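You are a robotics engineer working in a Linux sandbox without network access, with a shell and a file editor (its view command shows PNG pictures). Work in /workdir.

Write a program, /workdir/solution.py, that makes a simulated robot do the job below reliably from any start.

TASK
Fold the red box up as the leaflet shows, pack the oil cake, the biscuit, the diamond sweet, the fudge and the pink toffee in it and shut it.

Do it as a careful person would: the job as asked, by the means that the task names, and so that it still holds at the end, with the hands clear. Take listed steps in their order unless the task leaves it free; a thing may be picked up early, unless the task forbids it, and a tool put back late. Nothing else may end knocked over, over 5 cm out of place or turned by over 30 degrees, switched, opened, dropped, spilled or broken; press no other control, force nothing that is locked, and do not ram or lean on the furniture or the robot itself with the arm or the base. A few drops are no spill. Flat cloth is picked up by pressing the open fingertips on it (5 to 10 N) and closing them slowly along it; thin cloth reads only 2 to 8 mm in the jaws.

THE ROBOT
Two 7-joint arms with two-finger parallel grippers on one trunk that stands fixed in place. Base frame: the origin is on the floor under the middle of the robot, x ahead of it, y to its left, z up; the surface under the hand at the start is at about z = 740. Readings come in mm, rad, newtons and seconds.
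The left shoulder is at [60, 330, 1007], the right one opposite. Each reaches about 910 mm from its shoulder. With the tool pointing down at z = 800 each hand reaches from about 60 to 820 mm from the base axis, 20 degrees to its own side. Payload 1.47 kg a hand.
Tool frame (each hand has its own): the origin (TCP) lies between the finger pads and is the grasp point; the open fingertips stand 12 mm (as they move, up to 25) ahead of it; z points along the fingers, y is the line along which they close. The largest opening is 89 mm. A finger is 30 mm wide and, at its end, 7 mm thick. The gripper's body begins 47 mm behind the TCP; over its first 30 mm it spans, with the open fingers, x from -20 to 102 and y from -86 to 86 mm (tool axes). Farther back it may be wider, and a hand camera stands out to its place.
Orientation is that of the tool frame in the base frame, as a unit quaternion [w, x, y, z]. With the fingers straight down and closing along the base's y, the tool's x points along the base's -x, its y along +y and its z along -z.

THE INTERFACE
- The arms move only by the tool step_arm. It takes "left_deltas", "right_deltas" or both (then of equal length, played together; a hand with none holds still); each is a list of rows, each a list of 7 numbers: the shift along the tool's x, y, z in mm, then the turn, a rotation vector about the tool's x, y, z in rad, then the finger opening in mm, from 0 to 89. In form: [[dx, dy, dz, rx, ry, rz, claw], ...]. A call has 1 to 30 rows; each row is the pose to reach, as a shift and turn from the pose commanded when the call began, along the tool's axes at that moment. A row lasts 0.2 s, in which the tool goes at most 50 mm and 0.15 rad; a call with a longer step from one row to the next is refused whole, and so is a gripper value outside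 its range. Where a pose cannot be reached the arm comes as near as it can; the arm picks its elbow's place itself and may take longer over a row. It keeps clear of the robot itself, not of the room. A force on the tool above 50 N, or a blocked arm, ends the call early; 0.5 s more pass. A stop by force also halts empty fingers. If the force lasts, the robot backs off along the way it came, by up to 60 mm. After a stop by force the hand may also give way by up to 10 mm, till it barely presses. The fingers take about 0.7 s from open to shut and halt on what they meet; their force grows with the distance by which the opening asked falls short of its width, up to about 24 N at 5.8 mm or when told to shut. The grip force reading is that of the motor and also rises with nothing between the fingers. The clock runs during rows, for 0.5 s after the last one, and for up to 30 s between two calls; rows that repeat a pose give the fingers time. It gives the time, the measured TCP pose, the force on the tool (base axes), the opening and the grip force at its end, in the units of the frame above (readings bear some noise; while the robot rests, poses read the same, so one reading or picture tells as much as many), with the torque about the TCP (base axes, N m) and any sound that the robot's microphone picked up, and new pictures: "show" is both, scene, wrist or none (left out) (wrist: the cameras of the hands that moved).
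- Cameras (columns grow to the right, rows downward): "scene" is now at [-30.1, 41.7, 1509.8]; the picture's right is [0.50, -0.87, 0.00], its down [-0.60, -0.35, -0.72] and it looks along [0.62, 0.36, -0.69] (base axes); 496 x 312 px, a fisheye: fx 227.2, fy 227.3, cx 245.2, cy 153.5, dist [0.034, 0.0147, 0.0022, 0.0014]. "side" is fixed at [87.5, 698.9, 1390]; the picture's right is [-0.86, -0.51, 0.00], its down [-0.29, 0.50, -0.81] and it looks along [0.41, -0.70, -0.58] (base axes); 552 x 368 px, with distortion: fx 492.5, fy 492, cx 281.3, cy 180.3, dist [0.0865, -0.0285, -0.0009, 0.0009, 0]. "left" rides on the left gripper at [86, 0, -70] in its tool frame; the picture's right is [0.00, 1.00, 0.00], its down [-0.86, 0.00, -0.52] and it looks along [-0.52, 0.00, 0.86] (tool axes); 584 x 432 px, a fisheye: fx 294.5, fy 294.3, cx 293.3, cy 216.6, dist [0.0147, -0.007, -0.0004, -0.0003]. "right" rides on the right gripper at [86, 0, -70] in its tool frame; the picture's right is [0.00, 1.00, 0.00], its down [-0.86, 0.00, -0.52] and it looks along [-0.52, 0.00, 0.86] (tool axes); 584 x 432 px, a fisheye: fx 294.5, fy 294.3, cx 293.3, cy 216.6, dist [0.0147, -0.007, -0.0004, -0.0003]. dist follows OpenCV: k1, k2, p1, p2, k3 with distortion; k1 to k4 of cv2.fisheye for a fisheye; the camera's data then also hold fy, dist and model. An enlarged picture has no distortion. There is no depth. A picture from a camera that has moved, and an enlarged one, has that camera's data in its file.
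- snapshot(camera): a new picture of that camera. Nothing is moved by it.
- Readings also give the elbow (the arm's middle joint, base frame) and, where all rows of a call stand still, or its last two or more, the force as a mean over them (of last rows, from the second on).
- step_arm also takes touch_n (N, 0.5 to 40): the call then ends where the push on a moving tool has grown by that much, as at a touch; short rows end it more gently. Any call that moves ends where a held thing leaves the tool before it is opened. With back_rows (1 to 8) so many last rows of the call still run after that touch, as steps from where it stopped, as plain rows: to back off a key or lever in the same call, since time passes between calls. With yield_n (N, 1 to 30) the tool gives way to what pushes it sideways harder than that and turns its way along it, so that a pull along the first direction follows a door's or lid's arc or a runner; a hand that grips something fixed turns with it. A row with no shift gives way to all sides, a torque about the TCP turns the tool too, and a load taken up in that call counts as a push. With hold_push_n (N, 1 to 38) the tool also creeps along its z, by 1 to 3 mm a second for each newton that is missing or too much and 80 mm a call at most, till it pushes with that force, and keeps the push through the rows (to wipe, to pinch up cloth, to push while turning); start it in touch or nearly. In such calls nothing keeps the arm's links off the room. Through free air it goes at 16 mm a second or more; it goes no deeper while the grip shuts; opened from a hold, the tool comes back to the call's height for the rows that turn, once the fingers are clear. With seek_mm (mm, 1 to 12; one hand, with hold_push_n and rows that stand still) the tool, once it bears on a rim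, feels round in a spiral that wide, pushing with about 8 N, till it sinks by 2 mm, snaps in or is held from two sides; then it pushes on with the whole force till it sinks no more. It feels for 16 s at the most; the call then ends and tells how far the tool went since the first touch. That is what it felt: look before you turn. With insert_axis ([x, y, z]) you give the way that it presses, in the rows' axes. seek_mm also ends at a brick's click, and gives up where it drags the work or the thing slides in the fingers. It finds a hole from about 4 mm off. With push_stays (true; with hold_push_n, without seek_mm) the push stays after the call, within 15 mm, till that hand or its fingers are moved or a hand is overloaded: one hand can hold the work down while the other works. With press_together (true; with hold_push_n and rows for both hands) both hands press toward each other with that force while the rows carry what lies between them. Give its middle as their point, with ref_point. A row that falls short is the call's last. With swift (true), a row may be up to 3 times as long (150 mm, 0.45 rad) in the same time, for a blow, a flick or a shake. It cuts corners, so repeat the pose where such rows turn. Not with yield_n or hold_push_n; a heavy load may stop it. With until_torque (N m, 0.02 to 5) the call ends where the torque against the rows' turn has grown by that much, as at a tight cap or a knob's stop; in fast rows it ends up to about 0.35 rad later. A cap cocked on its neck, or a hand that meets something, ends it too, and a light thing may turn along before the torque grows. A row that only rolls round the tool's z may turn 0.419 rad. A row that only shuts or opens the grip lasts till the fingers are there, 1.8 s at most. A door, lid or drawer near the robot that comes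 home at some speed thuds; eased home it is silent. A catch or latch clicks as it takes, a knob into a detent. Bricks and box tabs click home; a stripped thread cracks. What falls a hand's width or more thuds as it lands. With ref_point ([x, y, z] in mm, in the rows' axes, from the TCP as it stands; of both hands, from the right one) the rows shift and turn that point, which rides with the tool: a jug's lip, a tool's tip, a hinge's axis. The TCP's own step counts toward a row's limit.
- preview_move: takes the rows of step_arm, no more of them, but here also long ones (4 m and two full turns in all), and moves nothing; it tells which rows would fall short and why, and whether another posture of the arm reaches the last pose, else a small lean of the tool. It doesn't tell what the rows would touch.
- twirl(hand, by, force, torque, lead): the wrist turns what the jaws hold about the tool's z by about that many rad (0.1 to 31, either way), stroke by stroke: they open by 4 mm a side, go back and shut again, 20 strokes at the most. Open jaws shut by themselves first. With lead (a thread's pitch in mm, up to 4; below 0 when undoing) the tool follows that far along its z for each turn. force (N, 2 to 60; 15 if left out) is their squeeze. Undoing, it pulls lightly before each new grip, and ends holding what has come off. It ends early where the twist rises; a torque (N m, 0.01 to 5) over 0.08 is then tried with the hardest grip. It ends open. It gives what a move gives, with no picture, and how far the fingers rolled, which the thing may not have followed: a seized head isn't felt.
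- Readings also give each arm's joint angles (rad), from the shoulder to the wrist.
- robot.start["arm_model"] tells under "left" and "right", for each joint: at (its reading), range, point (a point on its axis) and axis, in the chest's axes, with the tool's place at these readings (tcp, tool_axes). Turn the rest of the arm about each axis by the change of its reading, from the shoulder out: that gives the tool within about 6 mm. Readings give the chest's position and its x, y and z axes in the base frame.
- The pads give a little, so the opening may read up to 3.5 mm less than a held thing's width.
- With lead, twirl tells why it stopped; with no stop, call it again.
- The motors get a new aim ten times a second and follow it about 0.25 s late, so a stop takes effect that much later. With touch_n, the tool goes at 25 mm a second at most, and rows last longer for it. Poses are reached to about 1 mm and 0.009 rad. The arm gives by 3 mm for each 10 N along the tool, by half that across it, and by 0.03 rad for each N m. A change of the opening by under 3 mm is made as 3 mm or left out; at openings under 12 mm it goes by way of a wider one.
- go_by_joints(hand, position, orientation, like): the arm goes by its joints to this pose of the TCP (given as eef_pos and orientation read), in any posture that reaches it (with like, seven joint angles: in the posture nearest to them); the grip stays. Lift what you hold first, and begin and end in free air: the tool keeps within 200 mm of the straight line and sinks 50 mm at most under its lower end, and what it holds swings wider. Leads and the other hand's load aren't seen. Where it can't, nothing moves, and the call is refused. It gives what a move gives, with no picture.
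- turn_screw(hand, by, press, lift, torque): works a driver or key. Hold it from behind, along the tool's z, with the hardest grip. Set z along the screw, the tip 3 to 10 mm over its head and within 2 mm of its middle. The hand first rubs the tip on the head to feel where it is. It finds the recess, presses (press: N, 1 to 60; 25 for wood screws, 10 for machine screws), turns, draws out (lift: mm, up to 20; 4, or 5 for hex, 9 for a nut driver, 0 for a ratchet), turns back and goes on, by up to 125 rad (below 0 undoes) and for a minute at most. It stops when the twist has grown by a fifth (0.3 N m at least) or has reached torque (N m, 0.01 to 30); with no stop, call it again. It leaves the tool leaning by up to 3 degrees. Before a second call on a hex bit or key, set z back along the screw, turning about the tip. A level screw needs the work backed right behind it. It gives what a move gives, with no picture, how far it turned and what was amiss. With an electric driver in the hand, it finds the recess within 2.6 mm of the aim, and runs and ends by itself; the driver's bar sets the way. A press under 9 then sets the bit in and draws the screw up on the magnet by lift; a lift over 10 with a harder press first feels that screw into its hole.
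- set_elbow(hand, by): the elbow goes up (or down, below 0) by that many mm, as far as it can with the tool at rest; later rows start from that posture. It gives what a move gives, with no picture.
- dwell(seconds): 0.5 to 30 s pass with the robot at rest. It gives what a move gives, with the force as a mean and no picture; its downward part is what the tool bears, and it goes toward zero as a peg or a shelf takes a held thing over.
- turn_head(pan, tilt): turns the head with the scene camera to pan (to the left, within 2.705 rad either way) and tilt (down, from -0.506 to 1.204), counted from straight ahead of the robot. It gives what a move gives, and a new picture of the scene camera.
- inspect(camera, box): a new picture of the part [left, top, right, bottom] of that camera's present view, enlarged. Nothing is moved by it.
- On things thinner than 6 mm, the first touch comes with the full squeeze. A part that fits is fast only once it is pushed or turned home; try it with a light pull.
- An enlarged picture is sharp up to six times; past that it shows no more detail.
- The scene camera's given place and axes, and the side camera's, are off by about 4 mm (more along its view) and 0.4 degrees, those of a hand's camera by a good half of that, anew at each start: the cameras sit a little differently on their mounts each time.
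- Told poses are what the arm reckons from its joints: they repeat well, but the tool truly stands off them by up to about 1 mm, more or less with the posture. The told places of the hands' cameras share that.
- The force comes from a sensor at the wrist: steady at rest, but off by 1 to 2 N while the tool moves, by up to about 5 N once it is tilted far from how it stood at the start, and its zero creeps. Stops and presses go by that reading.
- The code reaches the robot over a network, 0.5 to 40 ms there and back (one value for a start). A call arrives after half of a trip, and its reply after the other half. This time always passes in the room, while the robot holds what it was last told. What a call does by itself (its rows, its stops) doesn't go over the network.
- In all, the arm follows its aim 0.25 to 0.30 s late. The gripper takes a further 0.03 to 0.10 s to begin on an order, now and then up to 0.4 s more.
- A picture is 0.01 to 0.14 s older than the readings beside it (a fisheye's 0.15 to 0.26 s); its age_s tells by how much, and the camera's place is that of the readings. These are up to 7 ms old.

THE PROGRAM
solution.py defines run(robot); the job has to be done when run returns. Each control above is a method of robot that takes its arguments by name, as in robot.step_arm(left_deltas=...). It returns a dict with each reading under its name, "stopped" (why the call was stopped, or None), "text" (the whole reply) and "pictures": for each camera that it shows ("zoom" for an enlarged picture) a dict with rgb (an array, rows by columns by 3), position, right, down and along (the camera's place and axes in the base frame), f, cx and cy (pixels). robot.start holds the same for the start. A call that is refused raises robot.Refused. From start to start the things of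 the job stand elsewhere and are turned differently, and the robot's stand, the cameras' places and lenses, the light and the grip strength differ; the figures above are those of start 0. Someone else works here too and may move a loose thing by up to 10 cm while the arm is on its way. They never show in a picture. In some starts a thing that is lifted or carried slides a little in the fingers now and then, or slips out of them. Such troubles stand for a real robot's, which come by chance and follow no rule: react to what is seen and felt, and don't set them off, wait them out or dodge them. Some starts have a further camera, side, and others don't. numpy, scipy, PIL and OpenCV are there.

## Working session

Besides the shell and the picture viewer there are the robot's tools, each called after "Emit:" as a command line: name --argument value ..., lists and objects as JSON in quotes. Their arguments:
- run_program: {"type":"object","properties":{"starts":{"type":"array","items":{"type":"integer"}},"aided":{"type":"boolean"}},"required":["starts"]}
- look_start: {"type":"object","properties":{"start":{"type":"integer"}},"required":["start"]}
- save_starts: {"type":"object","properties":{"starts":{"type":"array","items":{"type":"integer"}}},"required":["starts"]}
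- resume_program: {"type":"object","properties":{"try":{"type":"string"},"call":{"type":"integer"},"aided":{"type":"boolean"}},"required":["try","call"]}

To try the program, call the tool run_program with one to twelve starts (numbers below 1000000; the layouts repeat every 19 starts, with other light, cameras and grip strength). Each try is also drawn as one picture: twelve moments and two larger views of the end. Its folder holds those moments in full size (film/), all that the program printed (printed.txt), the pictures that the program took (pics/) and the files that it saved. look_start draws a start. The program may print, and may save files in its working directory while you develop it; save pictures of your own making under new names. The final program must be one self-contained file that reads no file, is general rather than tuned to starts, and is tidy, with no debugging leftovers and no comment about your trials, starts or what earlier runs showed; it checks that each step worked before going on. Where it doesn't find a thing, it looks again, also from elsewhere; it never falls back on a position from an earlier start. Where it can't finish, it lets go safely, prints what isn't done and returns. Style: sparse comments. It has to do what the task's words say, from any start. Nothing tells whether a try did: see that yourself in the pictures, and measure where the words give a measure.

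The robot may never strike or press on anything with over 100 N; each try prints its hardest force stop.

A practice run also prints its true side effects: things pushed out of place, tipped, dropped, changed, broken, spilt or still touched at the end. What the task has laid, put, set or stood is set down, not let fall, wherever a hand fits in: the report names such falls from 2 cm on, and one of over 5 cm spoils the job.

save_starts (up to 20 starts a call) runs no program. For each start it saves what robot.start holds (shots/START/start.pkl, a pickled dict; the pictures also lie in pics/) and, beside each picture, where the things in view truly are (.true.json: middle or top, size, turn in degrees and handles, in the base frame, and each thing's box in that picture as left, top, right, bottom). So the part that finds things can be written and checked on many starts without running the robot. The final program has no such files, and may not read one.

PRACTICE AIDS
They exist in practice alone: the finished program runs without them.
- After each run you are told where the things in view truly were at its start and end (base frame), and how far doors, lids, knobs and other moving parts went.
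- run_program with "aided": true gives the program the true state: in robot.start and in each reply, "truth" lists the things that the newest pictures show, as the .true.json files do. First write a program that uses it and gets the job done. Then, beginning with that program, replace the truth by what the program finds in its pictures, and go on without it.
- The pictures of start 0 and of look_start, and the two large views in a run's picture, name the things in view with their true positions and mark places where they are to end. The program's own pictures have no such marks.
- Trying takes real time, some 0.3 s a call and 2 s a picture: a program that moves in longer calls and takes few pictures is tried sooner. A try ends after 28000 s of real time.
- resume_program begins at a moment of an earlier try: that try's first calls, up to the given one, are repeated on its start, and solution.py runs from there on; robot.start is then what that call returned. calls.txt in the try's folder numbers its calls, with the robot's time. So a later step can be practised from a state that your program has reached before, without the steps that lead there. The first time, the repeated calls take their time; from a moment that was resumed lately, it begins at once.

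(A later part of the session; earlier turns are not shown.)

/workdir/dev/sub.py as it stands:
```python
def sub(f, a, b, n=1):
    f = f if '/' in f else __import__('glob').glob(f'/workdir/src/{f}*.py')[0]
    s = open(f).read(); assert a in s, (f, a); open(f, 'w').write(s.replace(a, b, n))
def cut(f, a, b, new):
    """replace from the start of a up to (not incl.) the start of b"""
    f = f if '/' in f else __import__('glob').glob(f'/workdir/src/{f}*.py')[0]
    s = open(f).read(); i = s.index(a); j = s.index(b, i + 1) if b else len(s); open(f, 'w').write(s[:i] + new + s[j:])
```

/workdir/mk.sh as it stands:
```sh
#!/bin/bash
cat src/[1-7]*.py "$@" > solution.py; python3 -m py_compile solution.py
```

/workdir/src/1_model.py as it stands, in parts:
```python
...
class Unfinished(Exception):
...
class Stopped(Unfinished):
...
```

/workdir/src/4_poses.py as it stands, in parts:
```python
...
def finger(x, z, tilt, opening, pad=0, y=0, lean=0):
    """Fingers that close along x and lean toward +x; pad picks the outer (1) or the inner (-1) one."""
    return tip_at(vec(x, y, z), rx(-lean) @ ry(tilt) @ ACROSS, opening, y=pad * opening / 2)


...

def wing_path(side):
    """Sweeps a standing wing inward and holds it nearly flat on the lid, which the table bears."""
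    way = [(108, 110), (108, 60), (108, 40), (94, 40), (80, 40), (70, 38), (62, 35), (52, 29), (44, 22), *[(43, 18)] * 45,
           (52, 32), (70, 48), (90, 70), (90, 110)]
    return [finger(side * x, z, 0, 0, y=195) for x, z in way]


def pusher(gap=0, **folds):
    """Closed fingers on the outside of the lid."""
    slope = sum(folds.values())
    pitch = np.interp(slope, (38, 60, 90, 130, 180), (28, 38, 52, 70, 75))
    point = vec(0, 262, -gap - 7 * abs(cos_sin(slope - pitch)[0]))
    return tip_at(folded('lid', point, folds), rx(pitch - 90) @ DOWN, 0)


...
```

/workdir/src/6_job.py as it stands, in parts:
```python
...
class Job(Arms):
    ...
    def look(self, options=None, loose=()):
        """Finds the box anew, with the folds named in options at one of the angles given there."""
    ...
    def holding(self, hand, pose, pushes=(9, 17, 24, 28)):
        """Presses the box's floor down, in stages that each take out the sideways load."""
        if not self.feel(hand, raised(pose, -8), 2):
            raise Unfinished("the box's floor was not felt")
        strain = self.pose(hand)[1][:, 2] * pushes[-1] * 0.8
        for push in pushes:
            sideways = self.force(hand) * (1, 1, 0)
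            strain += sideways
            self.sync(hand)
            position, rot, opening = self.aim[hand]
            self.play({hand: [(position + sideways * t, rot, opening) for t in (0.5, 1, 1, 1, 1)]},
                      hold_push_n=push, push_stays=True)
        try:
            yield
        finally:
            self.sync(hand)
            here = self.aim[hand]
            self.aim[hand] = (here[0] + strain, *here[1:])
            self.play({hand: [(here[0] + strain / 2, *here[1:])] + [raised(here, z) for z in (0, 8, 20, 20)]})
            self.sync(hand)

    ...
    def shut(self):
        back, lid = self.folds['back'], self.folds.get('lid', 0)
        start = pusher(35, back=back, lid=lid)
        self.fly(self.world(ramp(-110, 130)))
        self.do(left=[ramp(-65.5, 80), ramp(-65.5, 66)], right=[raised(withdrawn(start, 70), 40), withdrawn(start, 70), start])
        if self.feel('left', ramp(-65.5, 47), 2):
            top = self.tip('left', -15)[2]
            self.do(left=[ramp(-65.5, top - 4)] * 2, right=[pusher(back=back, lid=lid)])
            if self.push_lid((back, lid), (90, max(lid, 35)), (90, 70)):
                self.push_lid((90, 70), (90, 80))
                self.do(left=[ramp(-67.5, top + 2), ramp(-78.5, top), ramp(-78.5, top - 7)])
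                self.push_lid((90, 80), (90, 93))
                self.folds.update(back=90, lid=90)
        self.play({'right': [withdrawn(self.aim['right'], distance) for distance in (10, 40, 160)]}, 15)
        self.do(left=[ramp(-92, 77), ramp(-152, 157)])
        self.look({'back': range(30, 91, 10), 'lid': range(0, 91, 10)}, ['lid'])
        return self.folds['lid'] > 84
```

```bash
cd /workdir && cat > /tmp/ed.py <<'EOF'
import sys; sys.path.insert(0,'dev')
from sub import *
cut('4', "def wing_path(side):", "def pusher(", '''def wing_path(side):
    """Presses a standing wing nearly flat onto the lid, sliding toward its crease so as not to push the box aside."""
    way = [(108, 110), (108, 60), (108, 40), (94, 40), (80, 39.5), (73, 38), (67, 34), (62, 28), (59, 22), (57.5, 17),
           *[(57, 14)] * 45, (60, 30), (72, 48), (90, 70), (90, 110)]
    return [finger(side * x, z, 0, 0, y=200) for x, z in way]


''')
sub('6', '''raise Unfinished("the box's floor was not felt")''', '''raise Stopped("the box's floor was not felt")''')
sub('6', '''self.look({'back': range(30, 91, 10), 'lid': range(0, 91, 10)}, ['lid'])
        return self.folds['lid'] > 84''', '''self.look({'back': range(30, 91, 10), 'lid': range(0, 91, 10)}, ['back', 'lid'])
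        return self.folds['back'] + self.folds['lid'] > 174''')
EOF
python3 /tmp/ed.py && ./mk.sh dev/spy.py && python3 dev/mock.py 0 | tail -3; cat src/2_vision.py
```

```text
real 4
Gave up: could not pack the oil cake. Not done: pack the oil cake, pack the biscuit, pack the diamond sweet, pack the fudge, pack the pink toffee, shut the box
0 559 {}
# ---------------------------------------------------------------- pictures

def remounted(pic, mount):
    """The picture, with its camera shifted and turned along the camera's own axes."""
    axes = np.array([pic['right'], pic['down'], pic['along']])
    return {**pic, 'eye': pic['position'] + mount[:3] @ axes, 'axes': spin(mount[3:]).T @ axes}


def project(pic, points):
    q = (points - pic['eye']) @ pic['axes'].T
    r = np.hypot(q[..., 0], q[..., 1]) + 1e-9
    t = np.minimum(np.arctan2(r, q[..., 2]), 1.6)
    t = t * (1 + sum(k * t ** (2 * i + 2) for i, k in enumerate(pic['dist'])))
    return q[..., :2] * (t / r)[..., None] * vec(pic['f'], pic['fy']) + vec(pic['cx'], pic['cy'])


def sample(image, pixels, outside=0):
    pixels = np.float32(pixels)
    return cv2.remap(np.float32(image), pixels[..., 0], pixels[..., 1], cv2.INTER_LINEAR, borderValue=outside)


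class TopView:
    """A picture as it falls on a level plane; rows run along y, columns along x."""

    def __init__(self, pic, middle, half, cell, height=0):
        self.eye, self.cell, self.height = pic['eye'], cell, height
        steps = np.arange(-half, half + cell, cell, float)
        self.cells = np.stack(np.meshgrid(steps + middle[0], steps + middle[1]), -1)
        self.rgb = sample(pic['rgb'], project(pic, np.insert(self.cells, 2, TABLE + height, 2)))

    def cover(self, shapes, place, corner=None, size=None):
        """Mask of the cells that convex shapes at this place hide."""
        mask = np.zeros(size or self.cells.shape[:2], np.float32)
        corner = self.cells[0, 0] if corner is None else corner
        for shape in shapes:
            rays = placed(shape, place) - self.eye
            flat = self.eye[:2] + rays[:, :2] * (TABLE + self.height - self.eye[2]) / rays[:, 2:]
            cv2.fillConvexPoly(mask, cv2.convexHull(np.int32((flat - corner) / self.cell * 8)), 1, shift=3)
        return mask

    def match(self, votes, shapes, near, radius, yaws, halo=0):
        """The place at which the shapes cover the best votes, and their mean vote there less that of a halo."""
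        half = round(radius / self.cell)
        votes = np.pad(np.float32(votes), half, 'edge' if halo else 'constant')
        best = (None, -np.inf)
        for yaw in yaws:
            mask = self.cover(shapes, (*near[:2], yaw), near[:2] - half * self.cell, (2 * half + 1,) * 2)
            ring = cv2.dilate(mask, np.ones((3, 3)), iterations=round(halo / self.cell)) - mask
            weights = mask / mask.sum() - 1.6 * ring / max(ring.sum(), 1)
            _, score, _, (u, v) = cv2.minMaxLoc(cv2.matchTemplate(votes, weights, cv2.TM_CCORR))
            if score > best[1]:
                best = (vec(*self.cells[v, u], yaw), score)
        return best


def is_red(rgb):
    r, g, b = np.moveaxis(np.float32(rgb), -1, 0)
    return (r > 1.9 * g + 4) & (r > 1.9 * b) & (g < 1.4 * b + 8) & (r > 25)


def card_votes(rgb):
    return np.where(is_red(rgb), 1.0, -1.0 * (rgb[..., 1] > 60))


def match_card(pic, folds, near):
    view = TopView(pic, near, 600, 5)
    place, score = view.match(card_votes(view.rgb), card_shapes(folds), near, 350, range(20, 380, 3))
    return place if score > 0.3 else None


def card_mask(pic, place, folds):
    mask = np.zeros(pic['rgb'].shape[:2], np.float32)
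    for name, (points, _) in RIMS.items():
        for face in (0, 3):
            pixels = project(pic, placed(folded(name, lifted(points, face), folds), place))
            cv2.fillPoly(mask, [np.int32(pixels * 8)], 1, shift=3)
    return mask


def guess_folds(pics, place, folds, options):
    """Of the angles that each fold may have, the one that explains the red best; the expected one in doubt."""
    votes, folds = [card_votes(pic['rgb']) for pic in pics], dict(folds)

    def agreement(trial):
        return sum((card_mask(pic, place, trial) * vote).sum() for pic, vote in zip(pics, votes))

    for name, angles in options.items():
        scores = [agreement({**folds, name: a}) for a in angles]
        if max(scores) > agreement(folds) + 80 * len(pics):
            folds[name] = angles[np.argmax(scores)]
    return folds


def silhouette(pic, place, folds):
    """Per panel, the points of its outline that stand out against the background, their pixels and normals."""
    mask, found = card_mask(pic, place, folds), {}
    for name, (points, normals) in RIMS.items():
        def pixels(flat, face):
            return project(pic, placed(folded(name, lifted(flat, face), folds), place))
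        at = pixels(points, 3)
        out = (pixels(points + normals[:, ::-1] * vec(-1, 1), 3) - at)[:, ::-1] * vec(-1, 1)
        out *= np.sign((out * (pixels(points + normals, 3) - at)).sum(1, keepdims=True) + 1e-9)
        out /= np.linalg.norm(out, axis=1, keepdims=True)
        rot, shift = frame(name, folds)
        face = 3.0 * ((unplaced(pic['eye'], place) - shift) @ rot[:, 2] > 1.5)
        at = pixels(points, face)
        clear = sample(mask, at[:, None] + out[:, None] * vec(4, 7, 10)[:, None], 1).max(1) < 0.5
        if clear.any():
            found[name] = lifted(points, face)[clear], at[clear], out[clear]
    return found


def find_edges(pic, at, out, span):
    """How far along each normal the red card gives way to something lighter; nan where it doesn't."""
    steps = np.arange(-span - 3, span + 3.1, 0.5)
    rgb = sample(pic['rgb'], at[:, None] + out[:, None] * steps[:, None])
    tint = rgb[..., 0] - rgb[..., 1]
    inner, outer = rgb[:, :-12], rgb[:, 12:]
    valid = is_red(inner) & ~is_red(outer) & (outer[..., 1] > 1.4 * inner[..., 1])
    drop = (tint[:, 4:-8] - tint[:, 8:-4]) * valid
    rows, best = np.arange(len(at))[:, None], drop.argmax(1)
    near = best[:, None] + np.arange(12)
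    slope = np.maximum(tint[rows, near] - tint[rows, near + 1], 0) ** 2 + 1e-6
    return np.where(drop.max(1) > 8, (slope * (steps[near] + 0.25)).sum(1) / slope.sum(1), np.nan)


def fit_card(pics, place, folds, loose=(), calibrate=False):
    """Fits the card's place, the loose folds and, if asked, the camera's mount to the card's edges.

    Also gives the share of the expected silhouette that was found where it belongs.
    """
    def unpack(x):
        views = [remounted(pic, x[-6:]) for pic in pics] if calibrate else pics
        return views, x[:3], {**folds, **dict(zip(loose, x[3:]))}

    def misses(x):
        views, where, angles = unpack(x)
        errors = []
        for i, parts, target, out in seen:
            points = np.vstack([folded(name, part[0], angles) for name, part in parts.items()])
            errors.append(((project(views[i], placed(points, where)) - target) * out).sum(1))
        return np.concatenate(errors)

    first = x = np.r_[place, [folds.get(name, 0) for name in loose], np.zeros(6 * calibrate)]
    doubt = np.r_[30, 30, 10, [15] * len(loose), [2, 2, 3, 0.3, 0.3, 0.3] * calibrate]
    for span in (20, 10, 4, 3):
        views, where, angles = unpack(x)
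        seen = []
        for i, pic in enumerate(views):
            parts = silhouette(pic, where, angles)
            if parts:
                at, out = (np.vstack([part[k] for part in parts.values()]) for k in (1, 2))
                seen.append((i, parts, at + out * find_edges(pic, at, out, span)[:, None], out))
        if not seen:
            return place, folds, np.zeros(6), 0
        x = least_squares(lambda v: np.r_[np.nan_to_num(misses(v)), (v - first) / doubt], x,
                          loss='cauchy', f_scale=span / 4, x_scale=doubt, max_nfev=12).x
    return *unpack(x)[1:], x[-6:] if calibrate else np.zeros(6), np.mean(np.abs(misses(x)) < 2)


def tones(rgb):
    r, g, b = np.moveaxis(np.log(rgb + 5.0), -1, 0)
    return np.stack([r - g, b - g, g], -1)


def table_tone(pic):
    seen = tones(pic['rgb'][::4, ::4]).reshape(-1, 3)
    pale = (np.abs(seen[:, :2] - (0.1, -0.15)) < 0.22).all(1) & (seen[:, 2] > 4.3)
    return np.median(seen[pale] if pale.any() else seen, 0)


def find_board(pic, near):
    view = TopView(pic, near, 350, 4, BOARD_TOP)
    red, blue, _ = np.moveaxis(tones(view.rgb) - table_tone(pic), -1, 0)
    place, score = view.match((red < -0.2) & (blue < -0.2), [lifted(BOARD, BOARD_TOP)], near, 170, range(0, 180, 6), 16)
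    return place if score > 0.4 else None


def likeness(seen, tone, tolerance):
    return 1 / (1 + (((seen - tone) / tolerance) ** 2).sum(2) ** 2 / 9)


def find_sweet(pic, sweet, near, base):
    """The sweet's place on ground of this height: first by its usual tone, then by the one that it shows."""
    shape = np.vstack([lifted(sweet.outline, z) for z in (base, base + min(sweet.height, 20))])
    pic = {**pic, 'rgb': pic['rgb'][:240]}  # the fingers fill the rows below
    tone, place = sweet.tone, near
    for half, cell, step in ((150, 2, 12), (50, 0.8, 3)):
        view = TopView(pic, place, half, cell, base + 10)
        seen = tones(cv2.GaussianBlur(view.rgb, (0, 0), 0.7)) - table_tone(pic)
        votes = likeness(seen, tone, sweet.tolerance) * (1 - likeness(seen, (0, 0, -0.2), (0.03, 0.03, 0.4)))
        place, score = view.match(votes, [shape], place, 50, range(0, sweet.period, step) if sweet.period > 45 else [0], 10)
        tone = np.average(seen, (0, 1), view.cover([shape], place) * votes + 1e-9)
    return place, score
```

Emit:
run_program --starts '[2,3,5,6,8,9]' --aided true

```text
start 2: the program ran to its end; ended at 351 s after 181 calls; force stops 1, the hardest at 52 N; side effects: none; picture: runs/059_start2/film.png
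truly, at the start (base frame, mm): red box middle [536.0, -229.0, 741.0], turned -166.0 degrees; oil cake middle [587.0, 89.0, 762.0], turned 80.0 degrees; red box inside top [536.0, -231.0, 743.0], turned -166.0 degrees; biscuit middle [535.0, 25.0, 756.0], turned 80.0 degrees; diamond sweet middle [507.0, 103.0, 756.0], turned 88.0 degrees; fudge middle [454.0, 39.0, 758.0], turned 164.0 degrees; pink toffee middle [426.0, 117.0, 757.0], turned 73.0 degrees; red box right front ear middle [407.0, -150.0, 741.0], turned to -0.0 degrees (shut 90.0, open 0.0); red box front wall middle [511.0, -125.0, 741.0], turned to -0.0 degrees (shut 90.0, open 0.0); red box wall top middle [504.0, -98.0, 741.0], turned to -0.0 degrees (shut 90.0, open 0.0); red box right side middle [432.0, -254.0, 741.0], turned to -0.0 degrees (shut 90.0, open 0.0); red box inner wall middle [497.0, -71.0, 741.0], turned to 0.0 degrees (shut 90.0, open 0.0); cotton wick middle [445.0, 252.0, 757.0], turned 90.0 degrees; cotton wick middle [395.0, 252.0, 757.0], turned 90.0 degrees; cotton wick middle [495.0, 252.0, 757.0], turned 90.0 degrees; red box left front ear middle [614.0, -100.0, 741.0], turned to -0.0 degrees (shut 90.0, open 0.0)
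truly, at the end (base frame, mm): red box middle [473.0, -257.0, 741.0], turned -173.0 degrees; oil cake middle [587.0, 89.0, 762.0], turned 80.0 degrees; red box inside top [473.0, -259.0, 743.0], turned -173.0 degrees; biscuit middle [535.0, 25.0, 756.0], turned 80.0 degrees; diamond sweet middle [507.0, 103.0, 756.0], turned 88.0 degrees; fudge middle [454.0, 39.0, 758.0], turned 164.0 degrees; pink toffee middle [426.0, 117.0, 757.0], turned 73.0 degrees; red box inner wall middle [461.0, -158.0, 798.0], turned to 66.5 degrees (shut 90.0, open 0.0); red box wall top middle [459.0, -140.0, 780.0], turned to 30.8 degrees (shut 90.0, open 0.0); red box front wall middle [461.0, -158.0, 759.0], turned to 44.3 degrees (shut 90.0, open 0.0); red box right front ear middle [411.0, -183.0, 767.0], turned to 84.9 degrees (shut 90.0, open 0.0); red box left front ear middle [516.0, -171.0, 768.0], turned to 84.6 degrees (shut 90.0, open 0.0); red box lid middle [498.0, -464.0, 742.0], turned to -0.2 degrees (shut 90.0, open 0.0); red box left back ear middle [537.0, -331.0, 768.0], turned to 84.6 degrees (shut 90.0, open 0.0); red box right back ear middle [429.0, -344.0, 767.0], turned to 83.6 degrees (shut 90.0, open 0.0); red box back wall middle [486.0, -363.0, 742.0], turned to 0.1 degrees (shut 90.0, open 0.0)
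truly, parts that move: red box right front ear turns from 90 (shut) to 0 (open) degrees: -0 at the start, -30.7 to 148.6 on the way, 84.9 at the end; red box front wall turns from 90 (shut) to 0 (open) degrees: -0 at the start, -0 to 90.5 on the way, 44.3 at the end; red box wall top turns from 90 (shut) to 0 (open) degrees: -0 at the start, -0 to 59.7 on the way, 30.8 at the end; red box right side turns from 90 (shut) to 0 (open) degrees: -0 at the start, -0 to 147.5 on the way, 88.2 at the end; red box inner wall turns from 90 (shut) to 0 (open) degrees: 0 at the start, 0 to 120.1 on the way, 66.5 at the end; red box left front ear turns from 90 (shut) to 0 (open) degrees: -0 at the start, -28 to 150 on the way, 84.6 at the end; red box right lid wing turns from 90 (shut) to 0 (open) degrees: 0 at the start, 0 to 0.1 on the way, 0.1 at the end; red box right back ear turns from 90 (shut) to 0 (open) degrees: 0 at the start, -30.6 to 153.7 on the way, 83.6 at the end
Gave up: could not roll the front wall over. Not done: fold the tray, fold the lid, find the sweets, pack the oil cake, pack the biscuit, pack the diamond sweet, pack the fudge, pack the pink toffee, shut the box

start 3: the program ran to its end; ended at 733 s after 328 calls; force stops 0; side effects: kavum broken; picture: runs/059_start3/film.png
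truly, at the start (base frame, mm): red box middle [387.0, -168.0, 741.0], turned -136.0 degrees; oil cake middle [660.0, 172.0, 762.0], turned 118.0 degrees; red box inside top [388.0, -169.0, 743.0], turned -136.0 degrees; biscuit middle [658.0, 89.0, 756.0], turned 118.0 degrees; diamond sweet middle [588.0, 133.0, 756.0], turned 126.0 degrees; fudge middle [586.0, 50.0, 758.0], turned -158.0 degrees; pink toffee middle [516.0, 94.0, 757.0], turned 111.0 degrees; cotton wick middle [445.0, 252.0, 757.0], turned 90.0 degrees; cotton wick middle [395.0, 252.0, 757.0], turned 90.0 degrees; cotton wick middle [495.0, 252.0, 757.0], turned 90.0 degrees; red box back wall middle [461.0, -245.0, 741.0], turned to -0.0 degrees (shut 90.0, open 0.0); cotton wick middle [545.0, 252.0, 757.0], turned 90.0 degrees; red box left side middle [464.0, -94.0, 741.0], turned to -0.0 degrees (shut 90.0, open 0.0); oil cup middle [442.0, 324.0, 751.0], turned 90.0 degrees; red box left back ear middle [538.0, -171.0, 741.0], turned to 0.0 degrees (shut 90.0, open 0.0); red box right side middle [310.0, -242.0, 741.0], turned to 0.0 degrees (shut 90.0, open 0.0)
truly, at the end (base frame, mm): red box middle [455.0, -148.0, 741.0], turned 179.0 degrees; oil cake middle [490.0, -165.0, 757.0], turned -142.0 degrees; red box inside top [455.0, -150.0, 743.0], turned 179.0 degrees; biscuit middle [474.0, -110.0, 751.0], turned -74.0 degrees; diamond sweet middle [450.0, -171.0, 751.0], turned -125.0 degrees; fudge middle [416.0, -116.0, 753.0], turned -3.0 degrees; pink toffee middle [407.0, -173.0, 752.0], turned 179.0 degrees; red box lid flap middle [453.0, -331.0, 916.0], turned to 86.6 degrees (shut 90.0, open 0.0); red box right lid wing middle [369.0, -293.0, 852.0], turned to 68.9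 degrees (shut 90.0, open 0.0); red box lid middle [453.0, -308.0, 839.0], turned to 17.6 degrees (shut 90.0, open 0.0); red box left lid wing middle [534.0, -294.0, 852.0], turned to 79.2 degrees (shut 90.0, open 0.0); red box right side middle [373.0, -147.0, 767.0], turned to 89.1 degrees (shut 90.0, open 0.0); red box right back ear middle [400.0, -228.0, 767.0], turned to 85.3 degrees (shut 90.0, open 0.0); red box wall top middle [455.0, -69.0, 792.0], turned to 88.6 degrees (shut 90.0, open 0.0); red box right front ear middle [403.0, -69.0, 767.0], turned to 89.6 degrees (shut 90.0, open 0.0); red box back wall middle [454.0, -249.0, 758.0], turned to 40.8 degrees (shut 90.0, open 0.0)
truly, parts that move: red box back wall turns from 90 (shut) to 0 (open) degrees: -0 at the start, -0 to 40.8 on the way, 40.8 at the end; red box left side turns from 90 (shut) to 0 (open) degrees: -0 at the start, -0 to 148.2 on the way, 89.1 at the end; red box left back ear turns from 90 (shut) to 0 (open) degrees: 0 at the start, -34 to 152 on the way, 85.3 at the end; red box right side turns from 90 (shut) to 0 (open) degrees: 0 at the start, 0 to 148.8 on the way, 89.1 at the end; red box front wall turns from 90 (shut) to 0 (open) degrees: -0 at the start, -0 to 90.6 on the way, 89.4 at the end; red box right back ear turns from 90 (shut) to 0 (open) degrees: 0 at the start, -36.3 to 152.8 on the way, 85.3 at the end; red box left front ear turns from 90 (shut) to 0 (open) degrees: -0 at the start, -34 to 149.3 on the way, 89.6 at the end; red box wall top turns from 90 (shut) to 0 (open) degrees: -0 at the start, -0 to 91.2 on the way, 88.6 at the end
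Gave up: could not shut the lid. Not done: shut the box

start 5: the program ran to its end; ended at 64 s after 36 calls; force stops 0; side effects: none; picture: runs/059_start5/film.png
truly, at the start (base frame, mm): red box middle [357.0, -36.0, 741.0], turned -169.0 degrees; oil cake middle [502.0, 185.0, 762.0], turned -90.0 degrees; red box inside top [357.0, -38.0, 743.0], turned -169.0 degrees; biscuit middle [542.0, 257.0, 756.0], turned -90.0 degrees; diamond sweet middle [584.0, 186.0, 756.0], turned -82.0 degrees; fudge middle [624.0, 258.0, 758.0], turned -6.0 degrees; pink toffee middle [666.0, 187.0, 757.0], turned -97.0 degrees; red box left side middle [461.0, -16.0, 741.0], turned to -0.0 degrees (shut 90.0, open 0.0); red box left back ear middle [481.0, -120.0, 741.0], turned to 0.0 degrees (shut 90.0, open 0.0); red box back wall middle [377.0, -141.0, 741.0], turned to -0.0 degrees (shut 90.0, open 0.0); red box left front ear middle [441.0, 90.0, 741.0], turned to -0.0 degrees (shut 90.0, open 0.0); red box left lid wing middle [491.0, -225.0, 741.0], turned to 0.0 degrees (shut 90.0, open 0.0); red box front wall middle [337.0, 69.0, 741.0], turned to -0.0 degrees (shut 90.0, open 0.0); red box lid middle [396.0, -241.0, 741.0], turned to 0.0 degrees (shut 90.0, open 0.0); red box wall top middle [331.0, 97.0, 741.0], turned to -0.0 degrees (shut 90.0, open 0.0); red box right side middle [252.0, -56.0, 741.0], turned to -0.0 degrees (shut 90.0, open 0.0)
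truly, at the end (base frame, mm): red box middle [441.0, -115.0, 742.0], turned -178.0 degrees; oil cake middle [502.0, 185.0, 762.0], turned -90.0 degrees; red box inside top [441.0, -116.0, 743.0], turned -178.0 degrees; biscuit middle [542.0, 257.0, 756.0], turned -90.0 degrees; diamond sweet middle [584.0, 186.0, 756.0], turned -82.0 degrees; fudge middle [624.0, 258.0, 758.0], turned -6.0 degrees; pink toffee middle [666.0, 187.0, 757.0], turned -97.0 degrees; red box inner wall middle [435.0, 48.0, 742.0], turned to -0.0 degrees (shut 90.0, open 0.0); red box lid middle [449.0, -323.0, 741.0], turned to 0.1 degrees (shut 90.0, open 0.0); red box wall top middle [436.0, 21.0, 742.0], turned to 0.3 degrees (shut 90.0, open 0.0); red box front wall middle [437.0, -8.0, 741.0], turned to 0.0 degrees (shut 90.0, open 0.0); red box back wall middle [445.0, -221.0, 742.0], turned to -0.1 degrees (shut 90.0, open 0.0); red box left lid wing middle [545.0, -322.0, 742.0], turned to 0.2 degrees (shut 90.0, open 0.0); red box right lid wing middle [353.0, -329.0, 742.0], turned to 0.2 degrees (shut 90.0, open 0.0); red box lid flap middle [452.0, -419.0, 742.0], turned to 0.3 degrees (shut 90.0, open 0.0); red box left front ear middle [544.0, -3.0, 742.0], turned to 0.1 degrees (shut 90.0, open 0.0)
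truly, parts that move: red box left side turns from 90 (shut) to 0 (open) degrees: -0 at the start, -0 to 0.1 on the way, 0.1 at the end; red box left back ear turns from 90 (shut) to 0 (open) degrees: 0 at the start, 0 to 0 on the way, 0 at the end; red box back wall turns from 90 (shut) to 0 (open) degrees: -0 at the start, -0.1 to -0 on the way, -0.1 at the end; red box left front ear turns from 90 (shut) to 0 (open) degrees: -0 at the start, -0 to 0.1 on the way, 0.1 at the end; red box left lid wing turns from 90 (shut) to 0 (open) degrees: 0 at the start, 0 to 0.2 on the way, 0.2 at the end; red box front wall turns from 90 (shut) to 0 (open) degrees: -0 at the start, -0 to -0 on the way, 0 at the end; red box lid turns from 90 (shut) to 0 (open) degrees: 0 at the start, 0 to 0.1 on the way, 0.1 at the end; red box wall top turns from 90 (shut) to 0 (open) degrees: -0 at the start, -0 to 0.3 on the way, 0.3 at the end
Gave up: could not see the blank clearly. Not done: fold the tray, fold the lid, find the sweets, pack the oil cake, pack the biscuit, pack the diamond sweet, pack the fudge, pack the pink toffee, shut the box

start 6: the program ran to its end; ended at 758 s after 352 calls; force stops 0; side effects: kavum broken; picture: runs/059_start6/film.png
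truly, at the start (base frame, mm): red box middle [463.0, -124.0, 741.0], turned -152.0 degrees; oil cake middle [393.0, 113.0, 762.0], turned -87.0 degrees; red box inside top [464.0, -126.0, 743.0], turned -152.0 degrees; biscuit middle [430.0, 187.0, 756.0], turned -87.0 degrees; diamond sweet middle [475.0, 118.0, 756.0], turned -79.0 degrees; fudge middle [512.0, 192.0, 758.0], turned -3.0 degrees; pink toffee middle [557.0, 122.0, 757.0], turned -94.0 degrees; red box right side middle [369.0, -175.0, 741.0], turned to -0.0 degrees (shut 90.0, open 0.0); red box front wall middle [413.0, -30.0, 741.0], turned to -0.0 degrees (shut 90.0, open 0.0); red box back wall middle [513.0, -219.0, 741.0], turned to -0.0 degrees (shut 90.0, open 0.0); red box left side middle [557.0, -74.0, 741.0], turned to -0.0 degrees (shut 90.0, open 0.0); red box wall top middle [399.0, -5.0, 741.0], turned to -0.0 degrees (shut 90.0, open 0.0); red box right front ear middle [318.0, -80.0, 741.0], turned to -0.0 degrees (shut 90.0, open 0.0); red box right back ear middle [419.0, -268.0, 741.0], turned to 0.0 degrees (shut 90.0, open 0.0); red box inner wall middle [386.0, 20.0, 741.0], turned to 0.0 degrees (shut 90.0, open 0.0); red box left front ear middle [506.0, 21.0, 741.0], turned to -0.0 degrees (shut 90.0, open 0.0)
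truly, at the end (base frame, mm): red box middle [452.0, -130.0, 741.0], turned -180.0 degrees; oil cake middle [492.0, -147.0, 757.0], turned 16.0 degrees; red box inside top [452.0, -131.0, 743.0], turned -180.0 degrees; biscuit middle [473.0, -94.0, 751.0], turned 45.0 degrees; diamond sweet middle [447.0, -155.0, 751.0], turned 58.0 degrees; fudge middle [412.0, -99.0, 753.0], turned -2.0 degrees; pink toffee middle [405.0, -158.0, 752.0], turned 1.0 degrees; red box lid flap middle [452.0, -312.0, 917.0], turned to 86.3 degrees (shut 90.0, open 0.0); red box right lid wing middle [369.0, -275.0, 852.0], turned to 71.9 degrees (shut 90.0, open 0.0); red box lid middle [452.0, -289.0, 840.0], turned to 17.6 degrees (shut 90.0, open 0.0); red box left lid wing middle [533.0, -274.0, 852.0], turned to 78.0 degrees (shut 90.0, open 0.0); red box right side middle [370.0, -130.0, 767.0], turned to 89.1 degrees (shut 90.0, open 0.0); red box right back ear middle [398.0, -210.0, 767.0], turned to 85.3 degrees (shut 90.0, open 0.0); red box wall top middle [452.0, -51.0, 792.0], turned to 87.7 degrees (shut 90.0, open 0.0); red box right front ear middle [399.0, -51.0, 767.0], turned to 89.6 degrees (shut 90.0, open 0.0); red box back wall middle [452.0, -230.0, 758.0], turned to 41.1 degrees (shut 90.0, open 0.0)
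truly, parts that move: red box right side turns from 90 (shut) to 0 (open) degrees: -0 at the start, -0 to 148.1 on the way, 89.1 at the end; red box front wall turns from 90 (shut) to 0 (open) degrees: -0 at the start, -0 to 90.6 on the way, 89.4 at the end; red box back wall turns from 90 (shut) to 0 (open) degrees: -0 at the start, -0.1 to 41.1 on the way, 41.1 at the end; red box left side turns from 90 (shut) to 0 (open) degrees: -0 at the start, -0 to 147.4 on the way, 89.1 at the end; red box wall top turns from 90 (shut) to 0 (open) degrees: -0 at the start, -0 to 90.3 on the way, 87.7 at the end; red box right front ear turns from 90 (shut) to 0 (open) degrees: -0 at the start, -33.6 to 148.7 on the way, 89.6 at the end; red box right back ear turns from 90 (shut) to 0 (open) degrees: 0 at the start, -33.6 to 150.6 on the way, 85.3 at the end; red box inner wall turns from 90 (shut) to 0 (open) degrees: 0 at the start, 0 to 108.9 on the way, 91.5 at the end
Gave up: could not shut the lid. Not done: shut the box

start 8: the program ran to its end; ended at 792 s after 354 calls; force stops 0; side effects: none; picture: runs/059_start8/film.png
truly, at the start (base frame, mm): red box middle [477.0, -192.0, 741.0], turned -124.0 degrees; oil cake middle [556.0, 83.0, 762.0], turned -104.0 degrees; red box inside top [479.0, -193.0, 743.0], turned -124.0 degrees; biscuit middle [614.0, 143.0, 756.0], turned -104.0 degrees; diamond sweet middle [636.0, 63.0, 756.0], turned -96.0 degrees; fudge middle [693.0, 123.0, 758.0], turned -20.0 degrees; pink toffee middle [715.0, 43.0, 757.0], turned -111.0 degrees; red box right side middle [417.0, -280.0, 741.0], turned to -0.0 degrees (shut 90.0, open 0.0); red box right back ear middle [505.0, -340.0, 741.0],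 turned to 0.0 degrees (shut 90.0, open 0.0); red box right front ear middle [329.0, -220.0, 741.0], turned to -0.0 degrees (shut 90.0, open 0.0); red box front wall middle [389.0, -132.0, 741.0], turned to -0.0 degrees (shut 90.0, open 0.0); red box back wall middle [566.0, -252.0, 741.0], turned to -0.0 degrees (shut 90.0, open 0.0); cotton wick middle [445.0, 252.0, 757.0], turned 90.0 degrees; cotton wick middle [395.0, 252.0, 757.0], turned 90.0 degrees; cotton wick middle [495.0, 252.0, 757.0], turned 90.0 degrees; red box wall top middle [366.0, -116.0, 741.0], turned to -0.0 degrees (shut 90.0, open 0.0)
truly, at the end (base frame, mm): red box middle [455.0, -129.0, 741.0], turned 180.0 degrees; oil cake middle [496.0, -146.0, 757.0], turned -3.0 degrees; red box inside top [455.0, -130.0, 743.0], turned 180.0 degrees; biscuit middle [475.0, -95.0, 751.0], turned 65.0 degrees; diamond sweet middle [449.0, -153.0, 751.0], turned 57.0 degrees; fudge middle [415.0, -98.0, 753.0], turned -2.0 degrees; pink toffee middle [408.0, -156.0, 752.0], turned -90.0 degrees; red box lid flap middle [455.0, -312.0, 917.0], turned to 86.0 degrees (shut 90.0, open 0.0); red box right lid wing middle [370.0, -275.0, 852.0], turned to 68.5 degrees (shut 90.0, open 0.0); red box lid middle [455.0, -288.0, 840.0], turned to 17.6 degrees (shut 90.0, open 0.0); red box left lid wing middle [535.0, -274.0, 852.0], turned to 79.2 degrees (shut 90.0, open 0.0); red box right side middle [373.0, -129.0, 767.0], turned to 90.1 degrees (shut 90.0, open 0.0); red box wall top middle [455.0, -50.0, 792.0], turned to 87.1 degrees (shut 90.0, open 0.0); red box right back ear middle [401.0, -209.0, 766.0], turned to 86.4 degrees (shut 90.0, open 0.0); red box right front ear middle [402.0, -50.0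, 766.0], turned to 89.6 degrees (shut 90.0, open 0.0); red box back wall middle [455.0, -229.0, 758.0], turned to 40.8 degrees (shut 90.0, open 0.0)
truly, parts that move: red box right side turns from 90 (shut) to 0 (open) degrees: -0 at the start, -0 to 157.7 on the way, 90.1 at the end; red box right back ear turns from 90 (shut) to 0 (open) degrees: 0 at the start, -68.4 to 156.7 on the way, 86.4 at the end; red box right front ear turns from 90 (shut) to 0 (open) degrees: -0 at the start, -68.4 to 150.4 on the way, 89.6 at the end; red box front wall turns from 90 (shut) to 0 (open) degrees: -0 at the start, -0 to 90.6 on the way, 89.4 at the end; red box back wall turns from 90 (shut) to 0 (open) degrees: -0 at the start, -0 to 40.8 on the way, 40.8 at the end; red box wall top turns from 90 (shut) to 0 (open) degrees: -0 at the start, -0 to 89.4 on the way, 87.1 at the end; red box left side turns from 90 (shut) to 0 (open) degrees: -0 at the start, -0 to 146.8 on the way, 89 at the end; red box inner wall turns from 90 (shut) to 0 (open) degrees: 0 at the start, 0 to 108.8 on the way, 92.1 at the end
Gave up: could not shut the lid. Not done: shut the box

start 9: the program ran to its end; ended at 552 s after 255 calls; force stops 0; side effects: kavum broken; picture: runs/059_start9/film.png
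truly, at the start (base frame, mm): red box middle [417.0, -115.0, 741.0], turned -110.0 degrees; oil cake middle [445.0, 86.0, 762.0], turned -101.0 degrees; red box inside top [419.0, -116.0, 743.0], turned -110.0 degrees; biscuit middle [499.0, 149.0, 756.0], turned -101.0 degrees; diamond sweet middle [525.0, 71.0, 756.0], turned -93.0 degrees; fudge middle [579.0, 134.0, 758.0], turned -17.0 degrees; pink toffee middle [606.0, 55.0, 757.0], turned -108.0 degrees; cotton wick middle [445.0, 252.0, 757.0], turned 90.0 degrees; cotton wick middle [395.0, 252.0, 757.0], turned 90.0 degrees; cotton wick middle [495.0, 252.0, 757.0], turned 90.0 degrees; oil cup middle [442.0, 324.0, 751.0], turned 90.0 degrees; cotton wick middle [545.0, 252.0, 757.0], turned 90.0 degrees; leaf-lined board middle [532.0, 106.0, 744.0], turned -101.0 degrees; oil cup middle [546.0, 324.0, 751.0], turned 90.0 degrees; cotton wick middle [595.0, 252.0, 757.0], turned 90.0 degrees; red box back wall middle [518.0, -152.0, 741.0], turned to -0.0 degrees (shut 90.0, open 0.0)
truly, at the end (base frame, mm): red box middle [452.0, -133.0, 741.0], turned 180.0 degrees; oil cake middle [493.0, -149.0, 757.0], turned 1.0 degrees; red box inside top [452.0, -134.0, 743.0], turned 180.0 degrees; biscuit middle [499.0, 149.0, 756.0], turned -101.0 degrees; diamond sweet middle [525.0, 71.0, 756.0], turned -93.0 degrees; fudge middle [579.0, 134.0, 758.0], turned -17.0 degrees; pink toffee middle [606.0, 55.0, 757.0], turned -108.0 degrees; leaf-lined board middle [532.0, 106.0, 744.0], turned -101.0 degrees; red box wall top middle [453.0, -54.0, 792.0], turned to 88.2 degrees (shut 90.0, open 0.0); red box lid flap middle [452.0, -361.0, 886.0], turned to 85.5 degrees (shut 90.0, open 0.0); cotton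 wick middle [545.0, 252.0, 757.0], turned 90.0 degrees; cotton wick middle [495.0, 252.0, 757.0], turned 90.0 degrees; cotton wick middle [595.0, 252.0, 757.0], turned 90.0 degrees; red box left front ear middle [505.0, -54.0, 767.0], turned to 89.6 degrees (shut 90.0, open 0.0); cotton wick middle [445.0, 252.0, 757.0], turned 90.0 degrees; red box front wall middle [453.0, -51.0, 767.0], turned to 89.4 degrees (shut 90.0, open 0.0)
truly, parts that move: red box back wall turns from 90 (shut) to 0 (open) degrees: -0 at the start, -0 to 38.8 on the way, 38.8 at the end; red box right side turns from 90 (shut) to 0 (open) degrees: -0 at the start, -0 to 157.6 on the way, 89.3 at the end; red box right back ear turns from 90 (shut) to 0 (open) degrees: 0 at the start, -68 to 150.6 on the way, 85.2 at the end; red box left side turns from 90 (shut) to 0 (open) degrees: -0 at the start, -0 to 147.1 on the way, 89.2 at the end; red box front wall turns from 90 (shut) to 0 (open) degrees: -0 at the start, -0 to 90.6 on the way, 89.4 at the end; red box left back ear turns from 90 (shut) to 0 (open) degrees: 0 at the start, -29.1 to 152.1 on the way, 85.1 at the end; red box right front ear turns from 90 (shut) to 0 (open) degrees: -0 at the start, -68.1 to 154.6 on the way, 89.6 at the end; red box wall top turns from 90 (shut) to 0 (open) degrees: -0 at the start, -0 to 90.3 on the way, 88.2 at the end
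Gave up: the oil cake was not found. Not done: pack the oil cake, pack the biscuit, pack the diamond sweet, pack the fudge, pack the pink toffee, shut the box
```

```bash
cd /workdir; for s in 3 6 8 9; do echo "--- $s"; W=170 ./L 059_start$s 'crease_w|raise_lid<g.*W=' ; W=170 ./L 059_start$s '.' | awk '/spot \(.oil/{f=1} /put \(.oil/{if(f) exit} f' | head -24; done
```

```text
--- 3
[180] 391.7 crease_wings<fold_lid  |r F=[3.9 2.1 0.7] w=0.0 <red box [460.0, -148.0, 742.0] -176.0 0> RLW=117
[181] 397.3 crease_wings<fold_lid  |r F=[3.7 2.  1.3] w=0.0
[182] 402.9 crease_wings<fold_lid  |r F=[-0.4 -0.  -0.3] w=0.0 <red box [451.0, -151.0, 742.0] -180.0 0> RLW=71
[183] 408.5 crease_wings<fold_lid  |r F=[-1.4 -0.2  4.8] w=0.0 LLW=137
[184] 414.1 crease_wings<fold_lid  |r F=[-1.4 -0.2  4.6] w=0.0
[185] 419.6 crease_wings<fold_lid  |r F=[-0.   0.2 -0.4] w=0.0
[188] 425.3 raise_lid<g  |r F=[-0.3  0.4 -0.1] w=0.0 LLW=81
   == spot ('oil cake',) -> None [ 449.1 -146.7  179.8]   
[203] 454.1 fly<pick  |l F=[-0.3 -0.2 -0.1] w=62.8
[204] 454.9 pick<g  |l F=[0.4 0.1 1. ] w=62.8
[205] 459.0 touch<pick  |l F=[ 0.  -0.2  0.8] w=62.8
[206] 460.0 pick<g  |l F=[-0.1 -0.   0.4] w=62.8
[207] 462.1 squeeze<pick  |l F=[ 0.  -0.1  1.1] w=41.6 gf=4.1 left-tool
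[208] 462.9 squeeze<pick  |l F=[ 0.1 -0.1  0.8] w=40.7 gf=2.3
[209] 464.9 squeeze<pick  |l F=[ 0.1 -0.1  0.9] w=38.4 gf=4.4 left-tool
[210] 465.7 squeeze<pick  |l F=[ 0.  -0.1  0.9] w=37.3 gf=3.1
[211] 467.0 pick<g  |l F=[-0.3 -0.   0. ] w=37.3 gf=3.0 <oil cake [660.0, 172.0, 817.0] 118.0 0>
   == pick ('oil cake', array([660.4, 169.6, 270. ]), 0, np.float64(63.0)) -> True [ 449.1 -146.7  179.8]   
[212] 471.0 fly<put  |l F=[-0.  -0.   0.1] w=37.3 gf=2.9 <oil cake [487.0, -167.0, 818.0] -142.0 0>
[213] 474.9 touch<put  |l F=[ 0.2 -0.1  0.5] w=37.3 gf=2.4 <oil cake [487.0, -167.0, 785.0] -142.0 0>
[214] 478.6 touch<put  |l F=[ 0.  -0.3  0.8] w=37.3 gf=3.4 <oil cake [486.0, -167.0, 758.0] -142.0 0>
[215] 480.2 put<g  |l F=[ 0.  -0.4  0.4] w=54.1
[216] 481.5 put<g  |l F=[ 0.1 -0.5  0.4] w=54.1
--- 6
[180] 389.9 crease_wings<fold_lid  |r F=[4.3 1.6 0.2] w=0.0 <red box [457.0, -130.0, 742.0] -177.0 0> RLW=122
[181] 395.5 crease_wings<fold_lid  |r F=[3.4 0.4 2.4] w=0.0 RLW=126
[182] 401.0 crease_wings<fold_lid  |r F=[ 0.4 -0.2 -0.3] w=0.0 <red box [449.0, -133.0, 742.0] 180.0 0> RLW=73
[183] 406.6 crease_wings<fold_lid  |r F=[-0.8  0.2  3.9] w=0.0 LLW=134
[184] 412.2 crease_wings<fold_lid  |r F=[-0.8  0.1  3.8] w=0.0
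[185] 417.8 crease_wings<fold_lid  |r F=[ 0.4 -0.2 -0.5] w=0.0
   == spot ('oil cake',) -> None [ 448.2 -131.2  180.6]   
[205] 454.1 fly<pick  |l F=[-0.5  0.3 -0.4] w=62.8
[206] 454.9 pick<g  |l F=[-0.4  0.   0.2] w=62.8
[207] 458.8 touch<pick  |l F=[-0.2 -0.1  0.3] w=62.8
[208] 459.8 pick<g  |l F=[0.1 0.1 0. ] w=62.8
[209] 462.1 squeeze<pick  |l F=[-0.  -0.1  0.5] w=40.8 gf=4.1 left-tool
[210] 462.9 squeeze<pick  |l F=[-0.1  0.  -0.1] w=40.4 gf=2.1
[211] 465.2 squeeze<pick  |l F=[-0.  -0.   0.3] w=36.4 gf=9.0 left-tool
[212] 465.9 squeeze<pick  |l F=[-0.3  0.   0.3] w=39.2 gf=7.9 left-tool
[213] 466.6 squeeze<pick  |l F=[-0.3  0.2  0.5] w=37.6 gf=2.4
[214] 468.9 squeeze<pick  |l F=[-0.2 -0.   0.6] w=35.2 gf=6.3 left-tool
[215] 469.7 squeeze<pick  |l F=[-0.4  0.1  0.8] w=34.4 gf=2.9
[216] 471.1 pick<g  |l F=[-0.3  0.2 -0.3] w=34.4 gf=3.6 <oil cake [394.0, 113.0, 818.0] -86.0 0>
   == pick ('oil cake', array([394.4, 112.4, 270. ]), 0, np.float64(63.0)) -> True [ 448.2 -131.2  180.6]   
[217] 474.9 fly<put  |l F=[-0.3  0.1 -0.2] w=34.4 gf=3.5 <oil cake [489.0, -150.0, 818.0] 15.0 0>
[218] 478.9 touch<put  |l F=[-0.2 -0.2 -0.1] w=34.4 gf=3.4 <oil cake [489.0, -150.0, 785.0] 16.0 0>
[219] 482.8 touch<put  |l F=[0.  0.  0.4] w=34.4 gf=3.3 <oil cake [489.0, -150.0, 758.0] 16.0 0>
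[220] 484.3 put<g  |l F=[-0.2 -0.1 -0. ] w=53.6
[221] 485.7 put<g  |l F=[-0.3  0.  -0.3] w=53.6
--- 8
[209] 455.7 crease_wings<fold_lid  |r F=[3.6 2.5 0.9] w=0.0 <red box [459.0, -129.0, 742.0] -177.0 0> RLW=118
[210] 461.3 crease_wings<fold_lid  |r F=[3.5 2.  1.6] w=0.0
[211] 466.8 crease_wings<fold_lid  |r F=[-0.   0.1  0.4] w=0.0 <red box [451.0, -132.0, 742.0] -180.0 0> RLW=71
[212] 472.4 crease_wings<fold_lid  |r F=[-1.4 -0.1  4.5] w=0.0 LLW=136
[213] 478.0 crease_wings<fold_lid  |r F=[-1.5 -0.1  4.2] w=0.0
[214] 483.6 crease_wings<fold_lid  |r F=[-0.1  0.2 -0.4] w=0.0
   == spot ('oil cake',) -> None [ 451.9 -129.5  180.2]   
[232] 518.5 fly<pick  |l F=[-0.5  0.6 -0.1] w=62.7
[233] 519.3 pick<g  |l F=[-0.1  0.2  0.6] w=62.7
[234] 523.4 touch<pick  |l F=[-0.1  0.1  0.9] w=62.7
[235] 524.4 pick<g  |l F=[-0.2  0.5  0.5] w=62.7
[236] 526.1 squeeze<pick  |l F=[-0.1  0.5  1.1] w=40.7 gf=3.2
[237] 527.5 pick<g  |l F=[ 0.3  0.5 -0.1] w=40.7 gf=2.7 <oil cake [557.0, 84.0, 818.0] -104.0 0>
   == pick ('oil cake', array([557.6,  83.2, 270. ]), 0, np.float64(63.0)) -> True [ 451.9 -129.5  180.2]   
[238] 531.4 fly<put  |l F=[-0.1  0.5  0.1] w=40.7 gf=2.3 <oil cake [493.0, -148.0, 816.0] -3.0 1>
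[239] 535.4 touch<put  |l F=[-0.2  0.6  0.2] w=40.7 gf=2.9 <oil cake [493.0, -148.0, 783.0] -3.0 1>
[240] 539.0 touch<put  |l F=[0.  0.2 0.6] w=40.7 gf=3.5 <oil cake [493.0, -148.0, 758.0] -3.0 0>
[241] 540.6 put<g  |l F=[-0.1  0.3  0.6] w=53.9
[242] 542.0 put<g  |l F=[-0.1  0.4  0.2] w=53.9
--- 9
[197] 426.9 crease_wings<fold_lid  |r F=[3.5 1.8 0.6] w=0.0 <red box [461.0, -129.0, 742.0] -176.0 1> RLW=108
[198] 432.4 crease_wings<fold_lid  |r F=[3.  1.9 0.8] w=0.0
[199] 438.0 crease_wings<fold_lid  |r F=[-0.3 -0.2  0.1] w=0.0 <red box [453.0, -133.0, 742.0] -180.0 0> RLW=71
[200] 443.5 crease_wings<fold_lid  |r F=[-1.1  0.6  4.5] w=0.0 LLW=135
[201] 449.1 crease_wings<fold_lid  |r F=[-1.1  0.6  4.3] w=0.0
[202] 454.6 crease_wings<fold_lid  |r F=[-0.4 -0.3  0. ] w=0.0
[207] 469.2 raise_lid<g  |r F=[-0.1  1.1 -0.2] w=0.0 L=14 LLW=80
   == spot ('oil cake',) -> None [ 450.6 -129.8  179.9]   
[220] 491.1 fly<pick  |l F=[-0.3  0.3 -0.2] w=62.7 ERR=[ 0.1 -0.8  2.3] ERRrot=[11. -0. -3.]
[221] 492.1 pick<g  |l F=[-0.2  0.2  0.3] w=62.7 ERRrot=[10.  1. -3.]
[222] 496.2 touch<pick  |l F=[0.1 0.1 0.8] w=62.7
[223] 497.2 pick<g  |l F=[-0.1 -0.1  0. ] w=62.7
[224] 499.4 squeeze<pick  |l F=[ 0.2 -0.2  0.7] w=41.2 gf=4.6 left-tool
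[225] 500.2 squeeze<pick  |l F=[-0.3 -0.3  0.3] w=40.3 gf=2.3
[226] 502.2 squeeze<pick  |l F=[-0.1 -0.3  1.1] w=38.1 gf=3.3 left-tool
[227] 503.0 squeeze<pick  |l F=[-0.4  0.1  0.3] w=37.5 gf=1.9
[228] 505.3 squeeze<pick  |l F=[-0.3 -0.1  0.5] w=33.9 gf=7.3 left-tool
[229] 506.3 squeeze<pick  |l F=[ 0.  -0.4  0.4] w=34.7 gf=3.8 left-tool
[230] 507.1 squeeze<pick  |l F=[-0.2 -0.1  0.3] w=33.9 gf=2.7
[231] 509.2 squeeze<pick  |l F=[-0.2 -0.2  0.3] w=32.5 gf=3.9
[232] 510.5 pick<g  |l F=[-0.1 -0.2  0.1] w=32.5 gf=4.6 <oil cake [445.0, 86.0, 820.0] -100.0 1>
   == pick ('oil cake', array([445.2,  87.6, 270. ]), 0, np.float64(63.0)) -> True [ 450.6 -129.8  179.9]   
[233] 514.4 fly<put  |l F=[-0.   0.1  0.2] w=32.5 gf=4.1 <oil cake [493.0, -149.0, 819.0] 1.0 0>
[234] 518.4 touch<put  |l F=[-0.1 -0.1  0. ] w=32.5 gf=4.5 <oil cake [494.0, -149.0, 786.0] 1.0 0>
[235] 522.4 touch<put  |l F=[ 0.  -0.4  0.7] w=31.9 gf=6.3 <oil cake [493.0, -149.0, 758.0] 1.0 0>
[236] 523.9 put<g  |l F=[-0.  -0.1  0.5] w=54.3
[237] 525.3 put<g  |l F=[ 0.1 -0.5  0.1] w=54.3
```

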